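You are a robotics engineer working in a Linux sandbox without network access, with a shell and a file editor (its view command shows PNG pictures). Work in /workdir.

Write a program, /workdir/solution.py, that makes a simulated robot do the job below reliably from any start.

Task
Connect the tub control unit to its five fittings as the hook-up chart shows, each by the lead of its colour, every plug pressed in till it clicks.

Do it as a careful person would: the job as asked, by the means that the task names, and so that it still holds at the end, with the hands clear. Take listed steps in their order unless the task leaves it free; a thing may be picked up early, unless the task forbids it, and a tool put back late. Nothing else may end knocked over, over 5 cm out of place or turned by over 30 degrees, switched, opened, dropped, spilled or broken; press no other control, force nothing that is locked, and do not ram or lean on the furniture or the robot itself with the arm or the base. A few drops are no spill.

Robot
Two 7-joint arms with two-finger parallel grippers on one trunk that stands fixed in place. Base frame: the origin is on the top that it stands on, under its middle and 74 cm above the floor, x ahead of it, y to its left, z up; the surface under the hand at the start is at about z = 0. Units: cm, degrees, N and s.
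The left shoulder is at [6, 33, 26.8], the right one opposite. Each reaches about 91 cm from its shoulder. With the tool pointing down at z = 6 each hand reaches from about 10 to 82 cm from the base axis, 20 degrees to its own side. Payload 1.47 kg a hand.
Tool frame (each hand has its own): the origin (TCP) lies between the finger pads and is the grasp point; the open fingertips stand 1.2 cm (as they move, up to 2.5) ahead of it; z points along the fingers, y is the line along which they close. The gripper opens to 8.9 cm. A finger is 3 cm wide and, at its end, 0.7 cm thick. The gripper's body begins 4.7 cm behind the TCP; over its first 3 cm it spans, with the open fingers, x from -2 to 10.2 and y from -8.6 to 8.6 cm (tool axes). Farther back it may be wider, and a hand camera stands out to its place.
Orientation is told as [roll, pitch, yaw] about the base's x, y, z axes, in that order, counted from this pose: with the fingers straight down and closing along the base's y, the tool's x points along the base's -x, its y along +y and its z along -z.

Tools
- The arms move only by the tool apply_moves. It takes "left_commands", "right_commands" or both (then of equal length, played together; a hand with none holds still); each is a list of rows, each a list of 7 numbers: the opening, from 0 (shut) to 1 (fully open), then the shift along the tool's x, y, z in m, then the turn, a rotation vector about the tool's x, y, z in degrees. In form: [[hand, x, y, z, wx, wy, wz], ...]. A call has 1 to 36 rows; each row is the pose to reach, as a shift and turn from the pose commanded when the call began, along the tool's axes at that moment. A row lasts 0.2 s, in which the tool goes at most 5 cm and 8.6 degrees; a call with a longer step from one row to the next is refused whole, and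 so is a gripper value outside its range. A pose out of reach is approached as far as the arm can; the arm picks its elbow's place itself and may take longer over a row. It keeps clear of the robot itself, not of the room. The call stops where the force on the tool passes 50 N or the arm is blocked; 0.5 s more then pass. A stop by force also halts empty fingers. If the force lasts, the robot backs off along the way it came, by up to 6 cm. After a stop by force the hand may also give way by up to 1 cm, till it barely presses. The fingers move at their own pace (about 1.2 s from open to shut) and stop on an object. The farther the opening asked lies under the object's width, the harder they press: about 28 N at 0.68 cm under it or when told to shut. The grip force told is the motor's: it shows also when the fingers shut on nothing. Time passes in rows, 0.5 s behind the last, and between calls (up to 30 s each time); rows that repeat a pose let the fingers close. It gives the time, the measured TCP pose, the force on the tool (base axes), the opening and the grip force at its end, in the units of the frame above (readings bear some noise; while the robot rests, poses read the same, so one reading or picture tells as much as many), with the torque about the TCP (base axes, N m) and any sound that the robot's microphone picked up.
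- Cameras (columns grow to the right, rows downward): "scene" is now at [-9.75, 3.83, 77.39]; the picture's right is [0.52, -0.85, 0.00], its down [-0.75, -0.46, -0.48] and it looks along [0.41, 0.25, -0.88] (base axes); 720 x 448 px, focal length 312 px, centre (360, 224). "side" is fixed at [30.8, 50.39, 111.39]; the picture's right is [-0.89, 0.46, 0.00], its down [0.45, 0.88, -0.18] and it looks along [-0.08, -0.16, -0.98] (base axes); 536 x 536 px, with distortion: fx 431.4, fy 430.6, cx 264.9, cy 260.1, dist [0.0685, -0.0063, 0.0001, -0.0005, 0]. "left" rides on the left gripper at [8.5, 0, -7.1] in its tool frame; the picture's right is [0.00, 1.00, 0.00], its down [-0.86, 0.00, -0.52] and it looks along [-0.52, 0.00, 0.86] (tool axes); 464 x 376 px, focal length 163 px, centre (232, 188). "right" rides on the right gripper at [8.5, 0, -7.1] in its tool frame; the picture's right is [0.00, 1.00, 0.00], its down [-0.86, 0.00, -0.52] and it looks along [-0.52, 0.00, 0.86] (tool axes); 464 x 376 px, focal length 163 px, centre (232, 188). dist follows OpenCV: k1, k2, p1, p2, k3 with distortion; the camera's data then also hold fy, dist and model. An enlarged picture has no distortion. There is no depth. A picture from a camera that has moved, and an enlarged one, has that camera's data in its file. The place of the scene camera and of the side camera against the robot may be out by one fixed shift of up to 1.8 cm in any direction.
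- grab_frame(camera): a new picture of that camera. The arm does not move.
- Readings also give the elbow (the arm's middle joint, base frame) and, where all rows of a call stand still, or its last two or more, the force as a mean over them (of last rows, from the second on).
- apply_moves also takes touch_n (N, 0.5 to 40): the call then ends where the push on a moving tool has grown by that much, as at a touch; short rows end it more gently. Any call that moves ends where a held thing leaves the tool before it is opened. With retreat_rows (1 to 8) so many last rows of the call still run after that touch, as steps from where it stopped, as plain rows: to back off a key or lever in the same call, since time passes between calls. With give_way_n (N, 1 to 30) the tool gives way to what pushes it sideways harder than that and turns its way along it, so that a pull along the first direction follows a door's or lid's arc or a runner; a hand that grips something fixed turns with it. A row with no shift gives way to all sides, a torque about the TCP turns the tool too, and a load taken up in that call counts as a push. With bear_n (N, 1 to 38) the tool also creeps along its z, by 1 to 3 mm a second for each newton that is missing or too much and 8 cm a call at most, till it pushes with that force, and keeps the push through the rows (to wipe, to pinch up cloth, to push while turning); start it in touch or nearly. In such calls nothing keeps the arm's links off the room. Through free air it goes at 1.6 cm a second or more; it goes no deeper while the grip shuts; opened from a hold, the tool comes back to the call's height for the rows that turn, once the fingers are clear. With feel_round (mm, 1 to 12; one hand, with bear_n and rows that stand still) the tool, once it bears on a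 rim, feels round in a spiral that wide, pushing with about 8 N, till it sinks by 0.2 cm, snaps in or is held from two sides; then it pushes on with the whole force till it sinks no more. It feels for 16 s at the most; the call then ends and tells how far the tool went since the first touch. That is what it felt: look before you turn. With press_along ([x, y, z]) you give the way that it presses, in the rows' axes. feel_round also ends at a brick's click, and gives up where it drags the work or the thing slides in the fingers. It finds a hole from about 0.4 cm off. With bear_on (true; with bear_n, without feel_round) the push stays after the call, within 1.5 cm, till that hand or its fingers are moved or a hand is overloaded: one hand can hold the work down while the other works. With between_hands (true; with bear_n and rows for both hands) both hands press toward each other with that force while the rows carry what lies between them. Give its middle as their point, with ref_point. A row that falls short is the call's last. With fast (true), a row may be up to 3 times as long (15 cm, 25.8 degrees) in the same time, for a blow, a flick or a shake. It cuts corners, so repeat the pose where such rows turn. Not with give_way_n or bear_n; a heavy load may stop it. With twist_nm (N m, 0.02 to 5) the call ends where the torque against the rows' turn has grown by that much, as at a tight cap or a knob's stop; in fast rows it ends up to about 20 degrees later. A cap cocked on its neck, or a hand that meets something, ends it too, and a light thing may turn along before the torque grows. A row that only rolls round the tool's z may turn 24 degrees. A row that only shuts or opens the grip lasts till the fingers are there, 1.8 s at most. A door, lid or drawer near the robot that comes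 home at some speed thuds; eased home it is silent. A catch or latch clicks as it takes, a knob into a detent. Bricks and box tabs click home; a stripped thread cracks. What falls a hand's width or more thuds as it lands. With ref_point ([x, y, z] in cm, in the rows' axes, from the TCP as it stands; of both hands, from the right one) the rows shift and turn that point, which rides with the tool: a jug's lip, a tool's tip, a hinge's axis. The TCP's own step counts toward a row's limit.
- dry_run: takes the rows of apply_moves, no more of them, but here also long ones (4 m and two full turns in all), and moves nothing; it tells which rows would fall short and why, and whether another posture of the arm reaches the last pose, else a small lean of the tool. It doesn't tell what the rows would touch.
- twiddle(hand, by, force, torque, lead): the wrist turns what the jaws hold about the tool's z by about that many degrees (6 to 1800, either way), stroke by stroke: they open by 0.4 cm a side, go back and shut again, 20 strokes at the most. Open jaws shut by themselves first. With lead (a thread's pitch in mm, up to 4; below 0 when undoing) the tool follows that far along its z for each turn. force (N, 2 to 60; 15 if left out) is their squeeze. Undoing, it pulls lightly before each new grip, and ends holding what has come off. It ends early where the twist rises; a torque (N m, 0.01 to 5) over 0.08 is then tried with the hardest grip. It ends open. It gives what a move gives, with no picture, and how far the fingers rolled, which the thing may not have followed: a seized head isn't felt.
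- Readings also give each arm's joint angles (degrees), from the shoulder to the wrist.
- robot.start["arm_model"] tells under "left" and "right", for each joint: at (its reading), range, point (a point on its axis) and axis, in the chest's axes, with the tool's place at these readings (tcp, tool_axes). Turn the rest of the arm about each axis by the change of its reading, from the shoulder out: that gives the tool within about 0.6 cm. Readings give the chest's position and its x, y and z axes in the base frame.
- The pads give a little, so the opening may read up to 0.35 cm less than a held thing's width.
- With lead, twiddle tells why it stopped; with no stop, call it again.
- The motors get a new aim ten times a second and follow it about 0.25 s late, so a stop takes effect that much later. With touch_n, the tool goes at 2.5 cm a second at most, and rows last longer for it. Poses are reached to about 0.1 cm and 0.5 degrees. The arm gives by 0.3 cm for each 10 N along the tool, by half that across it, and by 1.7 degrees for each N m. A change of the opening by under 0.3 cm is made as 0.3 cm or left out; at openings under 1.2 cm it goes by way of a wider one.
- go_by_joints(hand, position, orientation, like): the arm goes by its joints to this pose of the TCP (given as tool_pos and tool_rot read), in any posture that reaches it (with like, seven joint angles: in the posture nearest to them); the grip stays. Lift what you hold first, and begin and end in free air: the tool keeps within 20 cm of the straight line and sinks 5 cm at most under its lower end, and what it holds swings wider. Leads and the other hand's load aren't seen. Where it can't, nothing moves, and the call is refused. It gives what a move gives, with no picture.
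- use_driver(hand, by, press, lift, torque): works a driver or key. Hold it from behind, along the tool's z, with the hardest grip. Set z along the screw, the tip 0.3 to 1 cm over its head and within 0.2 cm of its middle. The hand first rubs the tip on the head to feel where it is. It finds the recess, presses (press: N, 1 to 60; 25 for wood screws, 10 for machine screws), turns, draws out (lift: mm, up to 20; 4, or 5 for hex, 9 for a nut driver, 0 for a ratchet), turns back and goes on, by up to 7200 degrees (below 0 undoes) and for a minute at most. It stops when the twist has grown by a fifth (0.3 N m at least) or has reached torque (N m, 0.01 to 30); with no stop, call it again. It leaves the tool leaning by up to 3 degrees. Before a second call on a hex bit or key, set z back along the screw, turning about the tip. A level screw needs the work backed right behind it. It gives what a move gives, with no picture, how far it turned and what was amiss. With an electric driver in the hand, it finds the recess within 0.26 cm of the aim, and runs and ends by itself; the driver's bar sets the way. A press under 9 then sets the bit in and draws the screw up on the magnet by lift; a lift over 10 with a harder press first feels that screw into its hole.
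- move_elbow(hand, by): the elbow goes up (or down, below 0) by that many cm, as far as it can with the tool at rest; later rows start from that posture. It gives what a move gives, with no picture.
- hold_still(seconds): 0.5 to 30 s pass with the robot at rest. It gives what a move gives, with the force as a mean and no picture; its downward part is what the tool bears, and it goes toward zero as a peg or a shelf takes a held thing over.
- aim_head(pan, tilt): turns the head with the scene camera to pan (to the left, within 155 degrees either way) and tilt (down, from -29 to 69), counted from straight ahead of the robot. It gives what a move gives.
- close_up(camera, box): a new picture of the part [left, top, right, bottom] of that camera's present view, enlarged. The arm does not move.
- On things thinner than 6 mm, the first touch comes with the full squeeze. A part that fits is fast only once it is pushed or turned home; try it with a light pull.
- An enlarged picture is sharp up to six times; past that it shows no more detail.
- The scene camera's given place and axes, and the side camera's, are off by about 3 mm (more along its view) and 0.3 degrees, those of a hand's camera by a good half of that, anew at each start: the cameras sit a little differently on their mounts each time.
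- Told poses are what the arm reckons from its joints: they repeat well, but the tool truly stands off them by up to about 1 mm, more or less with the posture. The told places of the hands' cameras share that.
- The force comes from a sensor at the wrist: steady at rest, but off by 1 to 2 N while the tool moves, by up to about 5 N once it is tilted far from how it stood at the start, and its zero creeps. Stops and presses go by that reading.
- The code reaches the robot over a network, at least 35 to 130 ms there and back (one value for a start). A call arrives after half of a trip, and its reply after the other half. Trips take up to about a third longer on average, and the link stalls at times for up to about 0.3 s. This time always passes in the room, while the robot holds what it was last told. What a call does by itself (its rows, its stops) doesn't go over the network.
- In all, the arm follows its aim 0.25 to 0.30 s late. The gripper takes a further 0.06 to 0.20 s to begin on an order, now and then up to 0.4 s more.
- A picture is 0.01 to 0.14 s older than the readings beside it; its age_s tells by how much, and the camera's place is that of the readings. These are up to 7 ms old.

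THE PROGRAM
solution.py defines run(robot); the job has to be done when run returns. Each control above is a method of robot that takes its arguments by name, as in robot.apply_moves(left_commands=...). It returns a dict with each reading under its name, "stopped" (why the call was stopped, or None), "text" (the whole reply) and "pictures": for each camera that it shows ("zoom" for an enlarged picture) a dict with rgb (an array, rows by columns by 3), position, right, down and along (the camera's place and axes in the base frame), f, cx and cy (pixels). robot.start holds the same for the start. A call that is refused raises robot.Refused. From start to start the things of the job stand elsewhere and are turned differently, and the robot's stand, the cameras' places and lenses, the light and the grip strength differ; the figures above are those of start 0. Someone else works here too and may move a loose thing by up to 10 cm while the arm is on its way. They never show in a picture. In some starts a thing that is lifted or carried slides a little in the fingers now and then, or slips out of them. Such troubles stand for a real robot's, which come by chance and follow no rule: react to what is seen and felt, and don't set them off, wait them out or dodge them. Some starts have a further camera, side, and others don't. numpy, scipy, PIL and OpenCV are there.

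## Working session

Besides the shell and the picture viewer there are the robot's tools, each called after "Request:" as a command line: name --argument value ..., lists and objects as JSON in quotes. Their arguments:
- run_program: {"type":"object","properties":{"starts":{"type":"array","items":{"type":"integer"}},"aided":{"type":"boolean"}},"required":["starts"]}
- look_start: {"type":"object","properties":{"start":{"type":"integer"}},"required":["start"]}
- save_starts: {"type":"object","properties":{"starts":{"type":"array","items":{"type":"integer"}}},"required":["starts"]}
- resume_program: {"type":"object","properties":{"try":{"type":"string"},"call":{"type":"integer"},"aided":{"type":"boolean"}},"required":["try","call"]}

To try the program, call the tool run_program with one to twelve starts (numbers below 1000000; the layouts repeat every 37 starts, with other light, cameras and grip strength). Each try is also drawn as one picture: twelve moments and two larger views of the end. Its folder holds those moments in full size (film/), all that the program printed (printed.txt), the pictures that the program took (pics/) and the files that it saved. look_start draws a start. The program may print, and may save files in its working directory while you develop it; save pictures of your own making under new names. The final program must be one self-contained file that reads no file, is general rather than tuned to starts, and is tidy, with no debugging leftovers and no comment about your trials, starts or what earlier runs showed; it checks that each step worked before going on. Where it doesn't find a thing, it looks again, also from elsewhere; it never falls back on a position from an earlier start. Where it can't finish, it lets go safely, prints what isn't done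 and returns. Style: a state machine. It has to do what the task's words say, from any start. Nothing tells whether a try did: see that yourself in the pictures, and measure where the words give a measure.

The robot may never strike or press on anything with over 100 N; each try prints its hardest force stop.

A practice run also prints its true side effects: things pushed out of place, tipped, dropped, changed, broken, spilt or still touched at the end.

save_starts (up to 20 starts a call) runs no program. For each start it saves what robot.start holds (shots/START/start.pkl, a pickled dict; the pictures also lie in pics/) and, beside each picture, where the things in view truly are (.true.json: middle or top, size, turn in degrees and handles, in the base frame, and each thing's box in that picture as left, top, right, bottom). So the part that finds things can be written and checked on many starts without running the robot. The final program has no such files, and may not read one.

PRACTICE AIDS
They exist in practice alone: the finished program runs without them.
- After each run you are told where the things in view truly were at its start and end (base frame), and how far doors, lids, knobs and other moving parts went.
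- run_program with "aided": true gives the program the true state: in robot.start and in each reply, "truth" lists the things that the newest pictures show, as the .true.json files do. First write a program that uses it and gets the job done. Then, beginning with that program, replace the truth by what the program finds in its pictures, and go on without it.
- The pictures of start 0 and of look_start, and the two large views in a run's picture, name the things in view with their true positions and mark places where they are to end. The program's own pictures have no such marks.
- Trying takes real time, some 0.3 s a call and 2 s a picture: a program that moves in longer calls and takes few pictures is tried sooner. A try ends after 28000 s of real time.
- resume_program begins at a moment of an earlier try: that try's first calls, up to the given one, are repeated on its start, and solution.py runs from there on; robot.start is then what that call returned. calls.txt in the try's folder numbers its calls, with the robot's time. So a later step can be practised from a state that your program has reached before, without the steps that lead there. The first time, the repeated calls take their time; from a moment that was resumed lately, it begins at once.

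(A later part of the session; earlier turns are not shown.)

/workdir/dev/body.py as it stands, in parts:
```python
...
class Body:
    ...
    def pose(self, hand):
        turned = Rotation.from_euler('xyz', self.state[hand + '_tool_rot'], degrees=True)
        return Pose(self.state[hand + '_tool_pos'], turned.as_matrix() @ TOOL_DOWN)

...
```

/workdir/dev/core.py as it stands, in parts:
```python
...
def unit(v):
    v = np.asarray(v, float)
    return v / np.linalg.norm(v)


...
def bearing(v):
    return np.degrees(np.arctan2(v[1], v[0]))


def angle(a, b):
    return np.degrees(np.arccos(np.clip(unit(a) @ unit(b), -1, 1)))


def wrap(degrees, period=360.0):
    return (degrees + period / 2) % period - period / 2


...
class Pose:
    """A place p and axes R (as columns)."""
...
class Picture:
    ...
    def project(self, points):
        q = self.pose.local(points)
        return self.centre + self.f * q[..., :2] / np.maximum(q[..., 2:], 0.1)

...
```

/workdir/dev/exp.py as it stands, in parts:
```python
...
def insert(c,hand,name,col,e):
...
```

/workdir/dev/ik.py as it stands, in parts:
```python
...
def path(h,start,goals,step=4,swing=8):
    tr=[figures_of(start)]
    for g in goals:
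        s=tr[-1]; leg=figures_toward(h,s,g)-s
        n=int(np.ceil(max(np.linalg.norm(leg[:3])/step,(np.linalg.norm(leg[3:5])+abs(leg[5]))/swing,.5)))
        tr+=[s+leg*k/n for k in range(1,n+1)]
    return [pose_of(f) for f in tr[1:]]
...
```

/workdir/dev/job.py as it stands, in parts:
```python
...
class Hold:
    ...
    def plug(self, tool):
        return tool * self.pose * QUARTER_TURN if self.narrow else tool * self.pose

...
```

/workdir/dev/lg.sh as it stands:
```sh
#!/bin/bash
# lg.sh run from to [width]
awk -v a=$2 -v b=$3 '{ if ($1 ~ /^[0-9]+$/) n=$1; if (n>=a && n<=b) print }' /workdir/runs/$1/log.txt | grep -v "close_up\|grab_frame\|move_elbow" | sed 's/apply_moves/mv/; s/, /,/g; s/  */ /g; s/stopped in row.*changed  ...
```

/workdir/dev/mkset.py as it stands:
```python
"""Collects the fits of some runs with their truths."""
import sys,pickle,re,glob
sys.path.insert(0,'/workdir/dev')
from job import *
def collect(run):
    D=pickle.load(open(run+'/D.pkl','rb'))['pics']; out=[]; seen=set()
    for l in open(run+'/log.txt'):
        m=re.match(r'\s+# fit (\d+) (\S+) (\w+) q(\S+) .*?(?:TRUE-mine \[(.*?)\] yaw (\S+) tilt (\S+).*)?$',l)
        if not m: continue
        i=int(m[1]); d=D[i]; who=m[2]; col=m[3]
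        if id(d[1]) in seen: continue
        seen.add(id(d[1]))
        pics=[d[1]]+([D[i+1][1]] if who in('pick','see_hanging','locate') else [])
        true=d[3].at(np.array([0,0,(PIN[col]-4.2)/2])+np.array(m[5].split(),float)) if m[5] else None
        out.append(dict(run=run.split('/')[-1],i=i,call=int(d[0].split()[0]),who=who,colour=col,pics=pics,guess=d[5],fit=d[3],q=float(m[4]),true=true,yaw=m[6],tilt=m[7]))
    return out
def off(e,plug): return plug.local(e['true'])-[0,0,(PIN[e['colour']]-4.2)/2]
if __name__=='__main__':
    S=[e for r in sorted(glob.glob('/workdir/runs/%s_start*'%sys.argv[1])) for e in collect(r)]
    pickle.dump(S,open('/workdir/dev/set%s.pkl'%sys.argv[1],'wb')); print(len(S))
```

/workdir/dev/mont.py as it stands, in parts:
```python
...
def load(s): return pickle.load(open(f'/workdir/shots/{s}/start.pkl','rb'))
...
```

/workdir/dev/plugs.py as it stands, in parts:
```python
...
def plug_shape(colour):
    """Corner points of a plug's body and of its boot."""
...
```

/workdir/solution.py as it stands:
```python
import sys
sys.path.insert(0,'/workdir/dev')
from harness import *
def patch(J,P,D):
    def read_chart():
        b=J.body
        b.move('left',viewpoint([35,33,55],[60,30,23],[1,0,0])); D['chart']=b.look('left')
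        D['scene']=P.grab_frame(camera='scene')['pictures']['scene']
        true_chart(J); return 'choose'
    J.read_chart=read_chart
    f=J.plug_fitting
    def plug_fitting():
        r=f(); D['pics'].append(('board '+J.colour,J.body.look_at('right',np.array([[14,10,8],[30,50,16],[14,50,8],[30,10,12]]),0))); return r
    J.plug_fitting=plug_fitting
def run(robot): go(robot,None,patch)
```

View /workdir/dev/m.png

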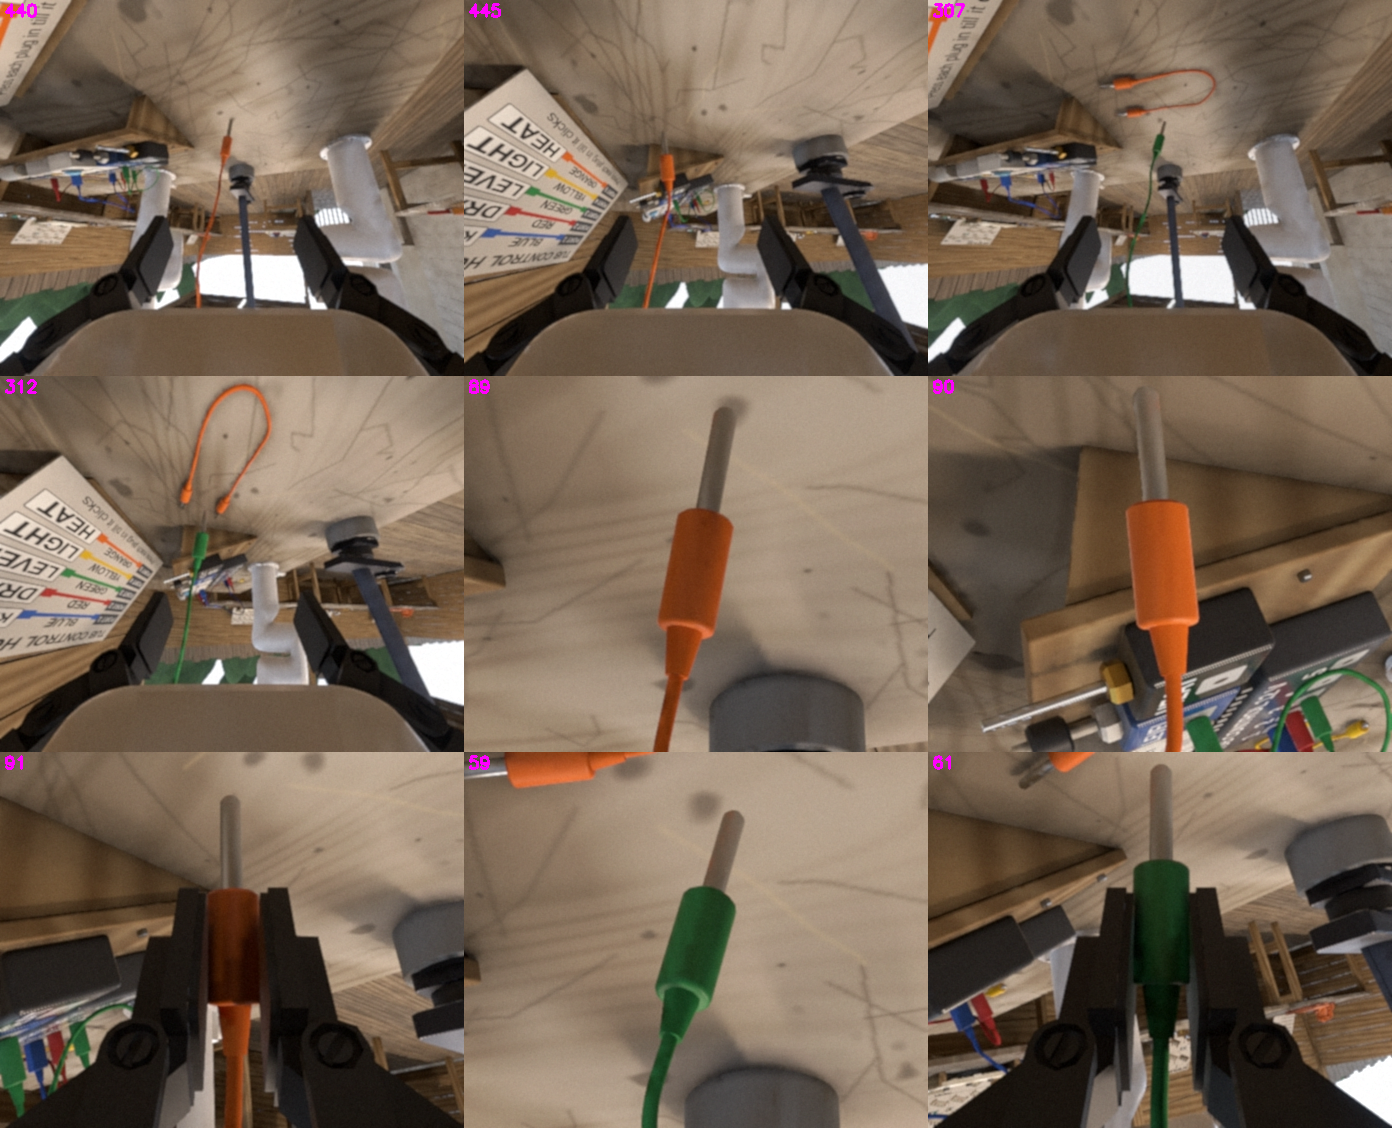

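```bash
cd /workdir; python3 - <<'EOF'
import sys,glob; sys.path.insert(0,'/workdir/dev')
from mkset import *
np.set_printoptions(precision=2,suppress=True)
S=pickle.load(open('/workdir/dev/set028.pkl','rb'))
for k,e in enumerate(S[:-1]):
    n=S[k+1]
    if e['who']=='see_hanging' and n['who']=='has_slid' and n['true'] is not None and angle(e['fit'].z,-UP)>7:
        cks=sorted(int(f.split('/')[-1][:-4]) for f in glob.glob('/workdir/runs/%s/ck/*'%e['run'])); c=[x for x in cks if x<=e['call']]
        st=pickle.load(open('/workdir/runs/%s/ck/%d.pkl'%(e['run'],c[-1]),'rb'))
        if st['job']['setbacks']>1: continue
        (holder,hold),=st['job']['held'].items()
        p=pickle.load(open('/workdir/runs/%s/ck/%d.pkl'%(e['run'],c[-2]),'rb')); c0=s=np.nan
        if p['state']=='let_hang':
            T=lambda h:Pose(p['body']['state'][h+'_tool_pos'],Rotation.from_euler('xyz',p['body']['state'][h+'_tool_rot'],degrees=True).as_matrix()@TOOL_DOWN)*p['job']['held'][h].pose
            c0=bearing(-T(OTHER[holder]).z); s=bearing(T(holder).x); cz=-T(OTHER[holder]).z[2]
        side=n['guess'].x if e['colour']!='blue' else (n['pics'][0].pose.p-n['guess'].p)
        side=unit(side*[1,1,0]); h=(45 if holder=='left' and not(e['colour']=='blue' and not hold.narrow) else -50 if holder=='left' else -35)+st['job']['twist']
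        print(e['run'][4:],e['call'],e['colour'][:3],holder[0],'tilt %2.0f dir %4.0f pred %4.0f c0 %4.0f cz %.1f side %4.0f toward %3.0f'%(angle(e['fit'].z,-UP),bearing(e['fit'].z),wrap(h+s-c0),c0,cz,bearing(side),np.degrees(np.arcsin(e['fit'].z@side))),off(n,n['guess']))
EOF
dev/lg.sh 028_start10 421 440 200 | grep -v "# fit"
```

```text
start0 73 red r tilt 12 dir  -73 pred  -30 c0  -50 cz 0.3 side   54 toward  -7 [-0.04 -0.01  0.08]
start0 183 blu r tilt 16 dir  -75 pred  -47 c0  -50 cz 0.3 side   32 toward  -5 [0.03 0.03 0.04]
start0 284 gre l tilt 13 dir  -81 pred  -45 c0  145 cz -0.1 side  -44 toward  10 [ 0.02 -0.02 -0.01]
start0 383 ora l tilt 14 dir -102 pred  -45 c0  145 cz -0.3 side  -43 toward   7 [-0.2   0.   -0.05]
start1 68 red r tilt 16 dir  -67 pred  -30 c0  -50 cz 0.3 side   53 toward  -8 [-0.01  0.07 -0.07]
start1 103 red r tilt 16 dir  -63 pred  -19 c0  -76 cz 1.0 side   53 toward  -7 [-0.01  0.06 -0.02]
start1 315 gre l tilt 12 dir -113 pred  -45 c0  145 cz -0.3 side  -44 toward   4 [ 0.01 -0.03 -0.02]
start1 344 gre l tilt 19 dir  121 pred   95 c0  -60 cz 1.0 side  -43 toward -18 [0.07 0.05 0.03]
start1 520 ora l tilt 15 dir  -87 pred  -45 c0  145 cz -0.1 side  -43 toward  10 [-0.09  0.03 -0.06]
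start10 68 red r tilt 12 dir  -80 pred  -30 c0  -50 cz 0.3 side   54 toward  -8 [-0.03 -0.05 -0.02]
start10 179 blu r tilt 18 dir  -56 pred  -18 c0  -50 cz 0.5 side   54 toward  -6 [-0.1   0.01  0.06]
start10 279 gre l tilt 11 dir -118 pred  -45 c0  145 cz -0.3 side  -44 toward   3 [ 0.06 -0.01 -0.01]
start10 374 ora l tilt 20 dir  -50 pred  -45 c0  145 cz 0.2 side  -44 toward  20 [-1.66 -0.04 -0.78]
start12 68 red r tilt 15 dir  -66 pred  -30 c0  -50 cz 0.3 side   54 toward  -7 [0.04 0.03 0.06]
start12 174 blu r tilt 12 dir  -66 pred  -21 c0  -50 cz 0.3 side   52 toward  -6 [-0.01  0.12 -0.04]
start12 276 gre l tilt 13 dir -109 pred  -45 c0  145 cz -0.3 side  -44 toward   6 [-0.03 -0.03 -0.04]
start12 305 gre l tilt 18 dir  122 pred   95 c0  -61 cz 1.0 side  -44 toward -17 [-0.02 -0.06  0.04]
start12 402 ora l tilt 17 dir  -53 pred  -44 c0  145 cz 0.2 side  -44 toward  17 [-1.19 -0.01 -0.43]
start12 419 ora l tilt 17 dir  -56 pred  nan c0  nan cz 0.2 side  -44 toward  17 [-1.07 -0.02 -0.42]
start13 68 red r tilt 16 dir  -69 pred  -30 c0  -50 cz 0.3 side   53 toward  -8 [0.14 0.   0.11]
start13 180 blu r tilt 12 dir  -66 pred  -15 c0  -50 cz 0.3 side   52 toward  -6 [ 0.06 -0.09  0.15]
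start13 285 gre l tilt 14 dir -110 pred  -45 c0  144 cz -0.3 side  -44 toward   5 [ 0.06 -0.06  0.06]
start13 384 ora l tilt 14 dir  -80 pred  -45 c0  145 cz -0.0 side  -43 toward  11 [ 0.03  0.04 -0.05]
start13 400 ora l tilt 14 dir  -81 pred  nan c0  nan cz -0.0 side  -43 toward  11 [-0.04  0.    0.04]
start17 68 red r tilt 16 dir  -67 pred  -30 c0  -50 cz 0.3 side   53 toward  -8 [-0.06 -0.02  0.04]
start17 146 blu l tilt  8 dir   66 pred  nan c0  nan cz 0.3 side  -36 toward  -2 [-0.06  0.02  0.09]
start17 176 blu r tilt 10 dir  -99 pred  -21 c0  -50 cz 0.1 side   43 toward  -8 [0.01 0.04 0.01]
start17 274 gre l tilt 13 dir -108 pred  -45 c0  145 cz -0.3 side  -44 toward   6 [ 0.04 -0.06  0.15]
start17 373 ora l tilt 13 dir -118 pred  -45 c0  145 cz -0.3 side  -44 toward   4 [0.02 0.01 0.04]
start4 68 red r tilt 17 dir  -66 pred  -30 c0  -50 cz 0.3 side   53 toward  -8 [ 0.07  0.01 -0.01]
start4 174 blu r tilt 18 dir  -55 pred  -15 c0  -50 cz 0.5 side   53 toward  -6 [0.04 0.02 0.1 ]
start4 273 gre l tilt 12 dir -121 pred  -45 c0  145 cz -0.3 side  -45 toward   3 [0.01 0.06 0.1 ]
start4 371 ora l tilt 16 dir  -76 pred  -45 c0  145 cz -0.1 side  -43 toward  13 [-0.58 -0.    0.03]
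start4 387 ora l tilt 15 dir  -81 pred  nan c0  nan cz -0.1 side  -44 toward  12 [-0.25  0.03  0.02]
start7 68 red r tilt 21 dir  -62 pred  -31 c0  -50 cz 0.5 side   52 toward  -9 [-0.17  0.03 -0.  ]
start7 167 blu r tilt 35 dir  -64 pred  -52 c0  -49 cz 0.9 side   42 toward  -9 [ 0.08  0.13 -0.07]
start7 271 gre l tilt 14 dir -107 pred  -45 c0  145 cz -0.3 side  -44 toward   6 [ 0.03  0.07 -0.  ]
start7 371 ora l tilt 15 dir -101 pred  -45 c0  145 cz -0.3 side  -43 toward   8 [-0.08 -0.04  0.01]
start7 387 ora l tilt 15 dir -100 pred  nan c0  nan cz -0.3 side  -43 toward   8 [-0.06  0.04 -0.01]
 # SETBACK the plug does not sit right in the fingers
 # [421 t717 r2665] recover orange
422 mv t718.6 | r n2 p[36.04,-6.84,15.36] F[-0.2,0.2,0.2] w3.48 q[-24,14,54,121,15,72,74] 
423 mv t721.1 | r n9 p[38.51,-8.16,29.31] F[1.5,-5.1,-22.0] w3.48 q[-49,22,83,103,8,93,87] right: row 7 (row 7: the arm would meet the other arm; short by 1.9 cm and 0.0 degrees) the right wrist leant
424 hold_still t722.1 
 # [424 t722 r2693] take orange
425 go_by_joints REFUSED it found no way there; nothing moved
426 mv t723.4 | r n11 p[37.65,-13.09,30.45] F[3.0,-2.1,-2.9] w3.48 q[-66,14,95,105,6,98,78] stops so far: 1,the hardest at 64 N stopped in row 4 (left hand): the force on the tool passed its limit at 
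 # SETBACK stopped in row 4 (left hand): the force on the tool passed its limit at 64 N (the readings are from after the stop) (hand on the other arm); the commanded pose is now the measured one
 # [426 t723 r2701] recover orange
 # [426 t723 r2701] take orange
427 go_by_joints t726.1 | r n0 p[37.97,-35.02,35.95] F[-0.9,-0.1,-0.5] w3.48 q[-4,-30,0,123,0,87,16] stops so far: 1,the hardest at 64 N
428 mv t727.9 | r n2 p[37.98,-35.02,35.95] F[-1.0,-0.1,-0.5] w8.84 q[-4,-30,0,123,0,87,16] stops so far: 1,the hardest at 64 N
429 mv t730.9 | l n12 p[41.77,-7.6,42.82] F[0.3,0.5,-0.0] w1.48 q[48,4,6,83,-14,81,50] stops so far: 1,the hardest at 64 N
430 mv t733.7 | r n11 p[45.34,-10.13,27.77] F[-0.2,1.0,0.1] w8.84 q[8,23,13,83,19,107,38] stops so far: 1,the hardest at 64 N
435 mv t738.3 | r n16 p[37.54,-16.06,17.94] F[-1.4,-0.6,1.1] w8.84 q[1,-12,5,144,45,66,54] stops so far: 1,the hardest at 64 N
 # SETBACK the hanging plug was not seen well enough
 # [439 t738 r2770] recover orange
440 mv t741.5 | r n8 p[38.39,-19.0,32.01] F[-1.6,-0.6,1.3] w8.84 q[-2,-20,1,128,38,88,64] stops so far: 1,the hardest at 64 N
 # [440 t742 r2778] take orange
```

```bash
cd /workdir; python3 - <<'EOF'
import sys,glob; sys.path.insert(0,'/workdir/dev')
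from mkset import *
np.set_printoptions(precision=2,suppress=True,linewidth=200)
S=pickle.load(open('/workdir/dev/set028.pkl','rb'))
def drawn(p,plug,shape):
    d=np.zeros(p.rgb.shape[:2],np.uint8)
    for part in shape: cv2.fillConvexPoly(d,np.int32(cv2.convexHull(p.project(plug.at(part)).astype(np.float32))*16),1,shift=4)
    return d
for c in PIN:
  for run in sorted({e['run'] for e in S}):
    E=[e for e in S if e['who']=='has_slid' and e['colour']==c and e['run']==run and e['true'] is not None and np.abs(off(e,e['guess'])).max()<0.15]
    if not E or (c in('green','blue','red') and run[-2:] not in ('t7','10','t4')): continue
    I=[];O=[]
    for e in E:
        p=e['pics'][0]; hsv=cv2.cvtColor(cv2.GaussianBlur(p.rgb.astype(np.float32)/255,(0,0),2),cv2.COLOR_RGB2HSV); hsv[...,0]=wrap(hsv[...,0]-120)+120
        d=drawn(p,e['guess'],plug_shape(c)[:1]); a=drawn(p,e['guess'],plug_shape(c))
        I.append(hsv[cv2.erode(d,np.ones((11,11)))>0]); O.append(hsv[(cv2.dilate(d,np.ones((31,31)))>0)&(cv2.dilate(a,np.ones((13,13)))==0)])
    I=np.concatenate(I);O=np.concatenate(O)
    print(c[:3],run[4:],len(E),'H',np.percentile(I[:,0],[2,50,98]).round(),'S',np.percentile(I[:,1],[2,20,50]),'V',np.percentile(I[:,2],[2,50]),'| out H',np.percentile(O[:,0],[5,50,95]).round(),'S',np.percentile(O[:,1],[50,95]),'V',np.percentile(O[:,2],[20]))
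EOF
```

```text
blu start10 5 H [223. 226. 242.] S [0.23 0.3  0.53] V [0.08 0.2 ] | out H [ 3. 23. 28.] S [0.37 0.61] V [0.09]
blu start4 5 H [220. 223. 229.] S [0.29 0.45 0.57] V [0.09 0.22] | out H [ 2. 27. 31.] S [0.34 0.6 ] V [0.08]
blu start7 4 H [218. 221. 229.] S [0.22 0.35 0.43] V [0.08 0.17] | out H [21. 30. 33.] S [0.43 0.67] V [0.09]
red start10 5 H [1. 4. 7.] S [0.73 0.79 0.86] V [0.09 0.24] | out H [16. 24. 28.] S [0.38 0.61] V [0.1]
red start4 5 H [2. 4. 7.] S [0.69 0.76 0.82] V [0.1  0.25] | out H [18. 28. 32.] S [0.35 0.57] V [0.09]
red start7 4 H [1. 6. 8.] S [0.76 0.83 0.9 ] V [0.07 0.22] | out H [24. 30. 34.] S [0.41 0.66] V [0.08]
yel start0 7 H [30. 38. 40.] S [0.87 0.92 0.94] V [0.1  0.28] | out H [29. 33. 36.] S [0.42 0.52] V [0.1]
yel start1 7 H [29. 37. 41.] S [0.86 0.89 0.92] V [0.08 0.21] | out H [27. 30. 32.] S [0.43 0.52] V [0.07]
gre start10 5 H [ 95. 110. 128.] S [0.47 0.53 0.61] V [0.04 0.14] | out H [13. 24. 31.] S [0.37 0.61] V [0.09]
gre start4 2 H [ 98. 110. 122.] S [0.51 0.56 0.61] V [0.04 0.14] | out H [25. 30. 37.] S [0.39 0.6 ] V [0.08]
gre start7 4 H [ 94. 102. 116.] S [0.58 0.64 0.71] V [0.03 0.12] | out H [25. 30. 35.] S [0.51 0.65] V [0.08]
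ora start0 3 H [13. 20. 21.] S [0.82 0.86 0.89] V [0.13 0.32] | out H [23. 30. 37.] S [0.34 0.49] V [0.09]
ora start1 3 H [12. 19. 21.] S [0.79 0.85 0.9 ] V [0.1  0.25] | out H [18. 29. 32.] S [0.34 0.47] V [0.07]
ora start10 1 H [ 9. 18. 20.] S [0.86 0.89 0.93] V [0.09 0.26] | out H [21. 26. 28.] S [0.44 0.55] V [0.09]
ora start12 1 H [11. 19. 21.] S [0.82 0.83 0.87] V [0.1  0.28] | out H [24. 30. 32.] S [0.39 0.49] V [0.1]
ora start13 7 H [12. 20. 21.] S [0.86 0.89 0.92] V [0.15 0.37] | out H [23. 29. 33.] S [0.49 0.62] V [0.11]
ora start17 5 H [13. 19. 20.] S [0.82 0.88 0.92] V [0.13 0.29] | out H [16. 27. 30.] S [0.37 0.49] V [0.09]
ora start4 5 H [ 9. 17. 21.] S [0.83 0.91 0.93] V [0.1  0.22] | out H [18. 27. 32.] S [0.53 0.71] V [0.06]
ora start7 6 H [ 8. 18. 19.] S [0.9  0.95 0.96] V [0.07 0.24] | out H [24. 29. 32.] S [0.59 0.67] V [0.07]
```

```bash
cd /workdir; wc -l dev/*.py solution.py; cat dev/core.py
```

```text
   45 dev/ba0.py
   23 dev/boards.py
  130 dev/body.py
   34 dev/cal.py
   28 dev/col.py
  249 dev/core.py
   25 dev/dbg.py
    7 dev/ed.py
  134 dev/exp.py
   85 dev/harness.py
   41 dev/ik.py
  543 dev/job.py
   25 dev/lay.py
   93 dev/lib.py
   20 dev/mkset.py
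   90 dev/mock.py
   14 dev/mont.py
   17 dev/mp.py
  140 dev/plugs.py
   18 dev/rect.py
   53 dev/room.py
   19 dev/scan.py
   22 dev/sim2.py
   41 dev/simseq.py
   14 dev/t1.py
   14 dev/vd.py
   15 solution.py
 1939 total
import cv2
import numpy as np
from numpy.lib.stride_tricks import sliding_window_view
from scipy.optimize import least_squares
from scipy.spatial.transform import Rotation

# ---------------------------------------------------------------- the parts (cm, degrees)

SLOPE = 25.0            # of the board
PORT_HEIGHT = 5.4       # of the row of ports over the table
# Sockets on the board's face: to the right of port 3, and up the slope from it.
SOCKETS = {1: (-8.8, 0), 2: (-4.4, 0), 3: (0, 0), 4: (4.4, 0), 5: (8.8, 0),
           'DRAIN': (-16.7, 10.8), 'KEYPAD': (-7.8, 10.8), 'LIGHT': (1.2, 10.8),
           'LEVEL': (9.0, 10.8), 'HEAT': (16.7, 10.8)}
PIN = {'blue': 1.3, 'red': 1.0, 'yellow': 1.0, 'green': 3.0, 'orange': 3.0}
BODY, BOOT, RADIUS = 3.0, 1.2, 0.75
FLAT = 'blue'           # its plugs are oblong and go in with their wide way up the slope

UP = np.array([0.0, 0.0, 1.0])
TOOL_DOWN = np.diag([-1.0, 1.0, -1.0])
LENS = np.array([8.5, 0.0, -7.1])
FULL_OPENING = 8.88
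SWING_FILTER = np.convolve(np.ones(5), np.ones(5)) / 25
HANDS = ('left', 'right')
OTHER = {'left': 'right', 'right': 'left'}
SHOULDER = {'left': np.array([6.0, 33.0, 26.8]), 'right': np.array([6.0, -33.0, 26.8])}


# ---------------------------------------------------------------- geometry

def unit(v):
    v = np.asarray(v, float)
    return v / np.linalg.norm(v)


def across(v, axis):
    return unit(v - (np.asarray(v, float) @ axis) * axis)


def turn(axis, degrees):
    return Rotation.from_rotvec(unit(axis) * degrees, degrees=True).as_matrix()


def heading(degrees):
    return np.array([np.cos(np.radians(degrees)), np.sin(np.radians(degrees)), 0.0])


def bearing(v):
    return np.degrees(np.arctan2(v[1], v[0]))


def angle(a, b):
    return np.degrees(np.arccos(np.clip(unit(a) @ unit(b), -1, 1)))


def wrap(degrees, period=360.0):
    return (degrees + period / 2) % period - period / 2


def frame(z, x):
    z = unit(z)
    x = across(x, z)
    return np.stack([x, np.cross(z, x), z], 1)


class Pose:
    """A place p and axes R (as columns)."""

    def __init__(self, p, R):
        self.p, self.R = np.array(p, float), np.array(R, float)

    def __mul__(self, other):
        return Pose(self.at(other.p), self.R @ other.R)

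    def at(self, local):
        return self.p + np.asarray(local, float) @ self.R.T

    def local(self, point):
        return (np.asarray(point, float) - self.p) @ self.R

    def inverse(self):
        return Pose(-self.R.T @ self.p, self.R.T)

    def shifted(self, by):
        return Pose(self.p + by, self.R)

    def nudged(self, change):
        return self * Pose(change[:3], Rotation.from_rotvec(change[3:], degrees=True).as_matrix())

    x = property(lambda self: self.R[:, 0])
    y = property(lambda self: self.R[:, 1])
    z = property(lambda self: self.R[:, 2])


def apart(a, b):
    """A distance between poses in cm, with four degrees counting as one."""
    return np.linalg.norm(a.p - b.p) + np.degrees(Rotation.from_matrix(a.R.T @ b.R).magnitude()) / 4


def upright(place, camera_bearing, lean=0.0):
    """Tool pose with the camera on the given side and the fingers down, leaning toward that side."""
    side = heading(camera_bearing)
    return Pose(place, turn(np.cross(side, UP), lean) @ frame(-UP, side))


def figures_of(pose):
    """A tool pose as six figures: its place, the least turn from straight down, the camera's bearing."""
    axis = np.cross(-UP, pose.z)
    tilt = axis / max(np.linalg.norm(axis), 1e-9) * angle(-UP, pose.z)
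    return np.array([*pose.p, *tilt[:2], bearing(Rotation.from_rotvec(-tilt, degrees=True).apply(pose.x))])


def pose_of(figures):
    tilt = Rotation.from_rotvec([*figures[3:5], 0], degrees=True).as_matrix()
    return Pose(figures[:3], tilt @ upright(figures[:3], figures[5]).R)


def figures_toward(hand, start, goal):
    """The goal's figures, such that the camera doesn't turn past the shoulder, where the wrist ends."""
    end = figures_of(goal)
    out_start, out_end = (bearing(figures[:3] - SHOULDER[hand]) for figures in (start, end))
    roll = wrap(end[5] - start[5])
    if abs(roll) > 25:
        roll = wrap(end[5] - out_end) - wrap(start[5] - out_start) + wrap(out_end - out_start)
    end[5] = start[5] + roll
    return end


def viewpoint(lens, target, camera_side):
    """Tool pose that shows the target in the free part of the hand camera's picture."""
    R = frame(np.asarray(target, float) - lens, camera_side)
    return Pose(np.asarray(lens, float) - R @ LENS, R)


def board_pose(x, y, z, yaw):
    """Origin in port 3; x along the row of ports, y up the slope, z out of the face."""
    normal = UP * np.cos(np.radians(SLOPE)) - heading(yaw) * np.sin(np.radians(SLOPE))
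    return Pose([x, y, z], frame(normal, heading(yaw - 90)))


def socket_points(board):
    return board.at([[*place, 0.0] for place in SOCKETS.values()])


class Picture:
    def __init__(self, data, mount=None):
        self.rgb = data['rgb']
        self.f, self.centre = data['f'], np.array([data['cx'], data['cy']]) - 0.5
        self.told = Pose(data['position'], frame(data['along'], data['right']))
        self.pose = self.told if mount is None else self.told.nudged(mount)
        self.size = np.array(self.rgb.shape[1::-1])

    def project(self, points):
        q = self.pose.local(points)
        return self.centre + self.f * q[..., :2] / np.maximum(q[..., 2:], 0.1)

    def depth(self, point):
        return self.pose.local(point)[..., 2]

    def ray(self, pixel):
        return unit(self.pose.R @ np.append((np.asarray(pixel) - self.centre) / self.f, 1.0))

    def shows(self, points, margin=0):
        uv = self.project(points)
        return ((uv >= margin) & (uv <= self.size - 1 - margin)).all(-1)

    def sample(self, image, points):
        """Values of an image of this picture's size at a grid of points in space."""
        uv = self.project(points).astype(np.float32)
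        return cv2.remap(image, uv[..., 0], uv[..., 1], cv2.INTER_LINEAR)

    def gray(self):
        return cv2.cvtColor(self.rgb, cv2.COLOR_RGB2GRAY).astype(np.float32)


def grid(pose, half_width, half_height, step):
    """Points of a patch of a pose's x-y plane, laid out as a picture."""
    a = np.arange(-round(half_width / step), round(half_width / step) + 1) * step
    b = np.arange(-round(half_height / step), round(half_height / step) + 1) * step
    return pose.p + a[None, :, None] * pose.x + b[:, None, None] * pose.y


# ---------------------------------------------------------------- seeing the board

def search_board(picture):
    """The board's pose from the pattern of its ten sockets, or None."""
    gray = cv2.GaussianBlur(picture.gray(), (0, 0), 0.8)
    radius = 1.0 * picture.f / (picture.pose.p[2] - 7.0)
    ring = [cv2.warpAffine(gray, np.float32([[1, 0, dx], [0, 1, dy]]), gray.shape[::-1])
            for dx, dy, _ in radius * np.array([heading(a) for a in range(0, 360, 30)])]
    darkest = np.min(ring, 0)
    spots = cv2.dilate(np.clip((darkest - gray) / (darkest + 20), 0, 0.25), np.ones((3, 3), np.uint8))
    floor = grid(Pose([22, 30, 0], np.eye(3)), 14, 18, 0.2)
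    best = (0.0, None)
    for yaw in np.arange(-35, 35.1, 1.0):
        score = sum(picture.sample(spots, floor + point)
                    for point in socket_points(board_pose(0, 0, PORT_HEIGHT, yaw)))
        if score.max() > best[0]:
            x, y, _ = floor[score >= score.max()].mean(0)
            best = (score.max(), (x, y, PORT_HEIGHT, yaw))
    return best[1] if best[0] > 1.4 else None


def hole_pixel(picture, socket):
    """Pixel of the middle of the dark hole near a socket's expected pose, or None."""
    step = 0.04
    points = grid(socket, 1.8, 1.8, step)
    if not picture.shows(points[[0, 0, -1, -1], [0, -1, 0, -1]]).all():
        return None
    patch = cv2.GaussianBlur(picture.sample(picture.gray(), points), (0, 0), 1.0)
    middle = len(patch) // 2
    rows, columns = np.indices(patch.shape)
    rough = cv2.GaussianBlur(patch, (0, 0), 5.0) - cv2.GaussianBlur(patch, (0, 0), 16.0)
    rough[np.hypot(rows - middle, columns - middle) > 0.75 / step] = np.inf
    seed = np.unravel_index(rough.argmin(), rough.shape)
    off = np.hypot(rows - seed[0], columns - seed[1]) * step
    dark, light = np.median(patch[off < 0.15]), np.percentile(patch[(off > 0.6) & (off < 1.0)], 65)
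    labels = cv2.connectedComponents((patch < (dark + light) / 2).astype(np.uint8))[1]
    hole = labels == labels[seed]
    if light - dark < 25 or not labels[seed] or not 0.2 < hole.sum() * step ** 2 < 1.8:
        return None
    centre = points[hole].mean(0)
    if np.linalg.norm(points[hole] - centre, axis=1).max() > 1.05:
        return None
    return picture.project(centre)


def fit_board(guess, sightings):
    """Fits the board's pose and both hand cameras' mounting errors to the holes seen.

    A sighting is (hand, picture, index of the socket, pixel). Gives the board's figures,
    the mounts and the miss of each sighting in cm.
    """
    def misses(state):
        points = socket_points(board_pose(*state[:4]))
        mounts = dict(zip(HANDS, state[4:].reshape(2, 6)))
        out = []
        for hand, picture, index, pixel in sightings:
            q = picture.told.nudged(mounts[hand]).local(points[index])
            out.append(q[:2] - (pixel - picture.centre) / picture.f * q[2])
        return np.array(out)

    def residuals(state):
        miss = misses(state).ravel() / 0.04
        return np.concatenate([miss / (1 + (miss / 3) ** 2) ** 0.25, state[4:] / 0.25,
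                               [(state[2] - PORT_HEIGHT) / 0.5]])

    state = least_squares(residuals, np.append(guess, np.zeros(12))).x
    return state[:4], dict(zip(HANDS, state[4:].reshape(2, 6))), np.linalg.norm(misses(state), axis=1)
```

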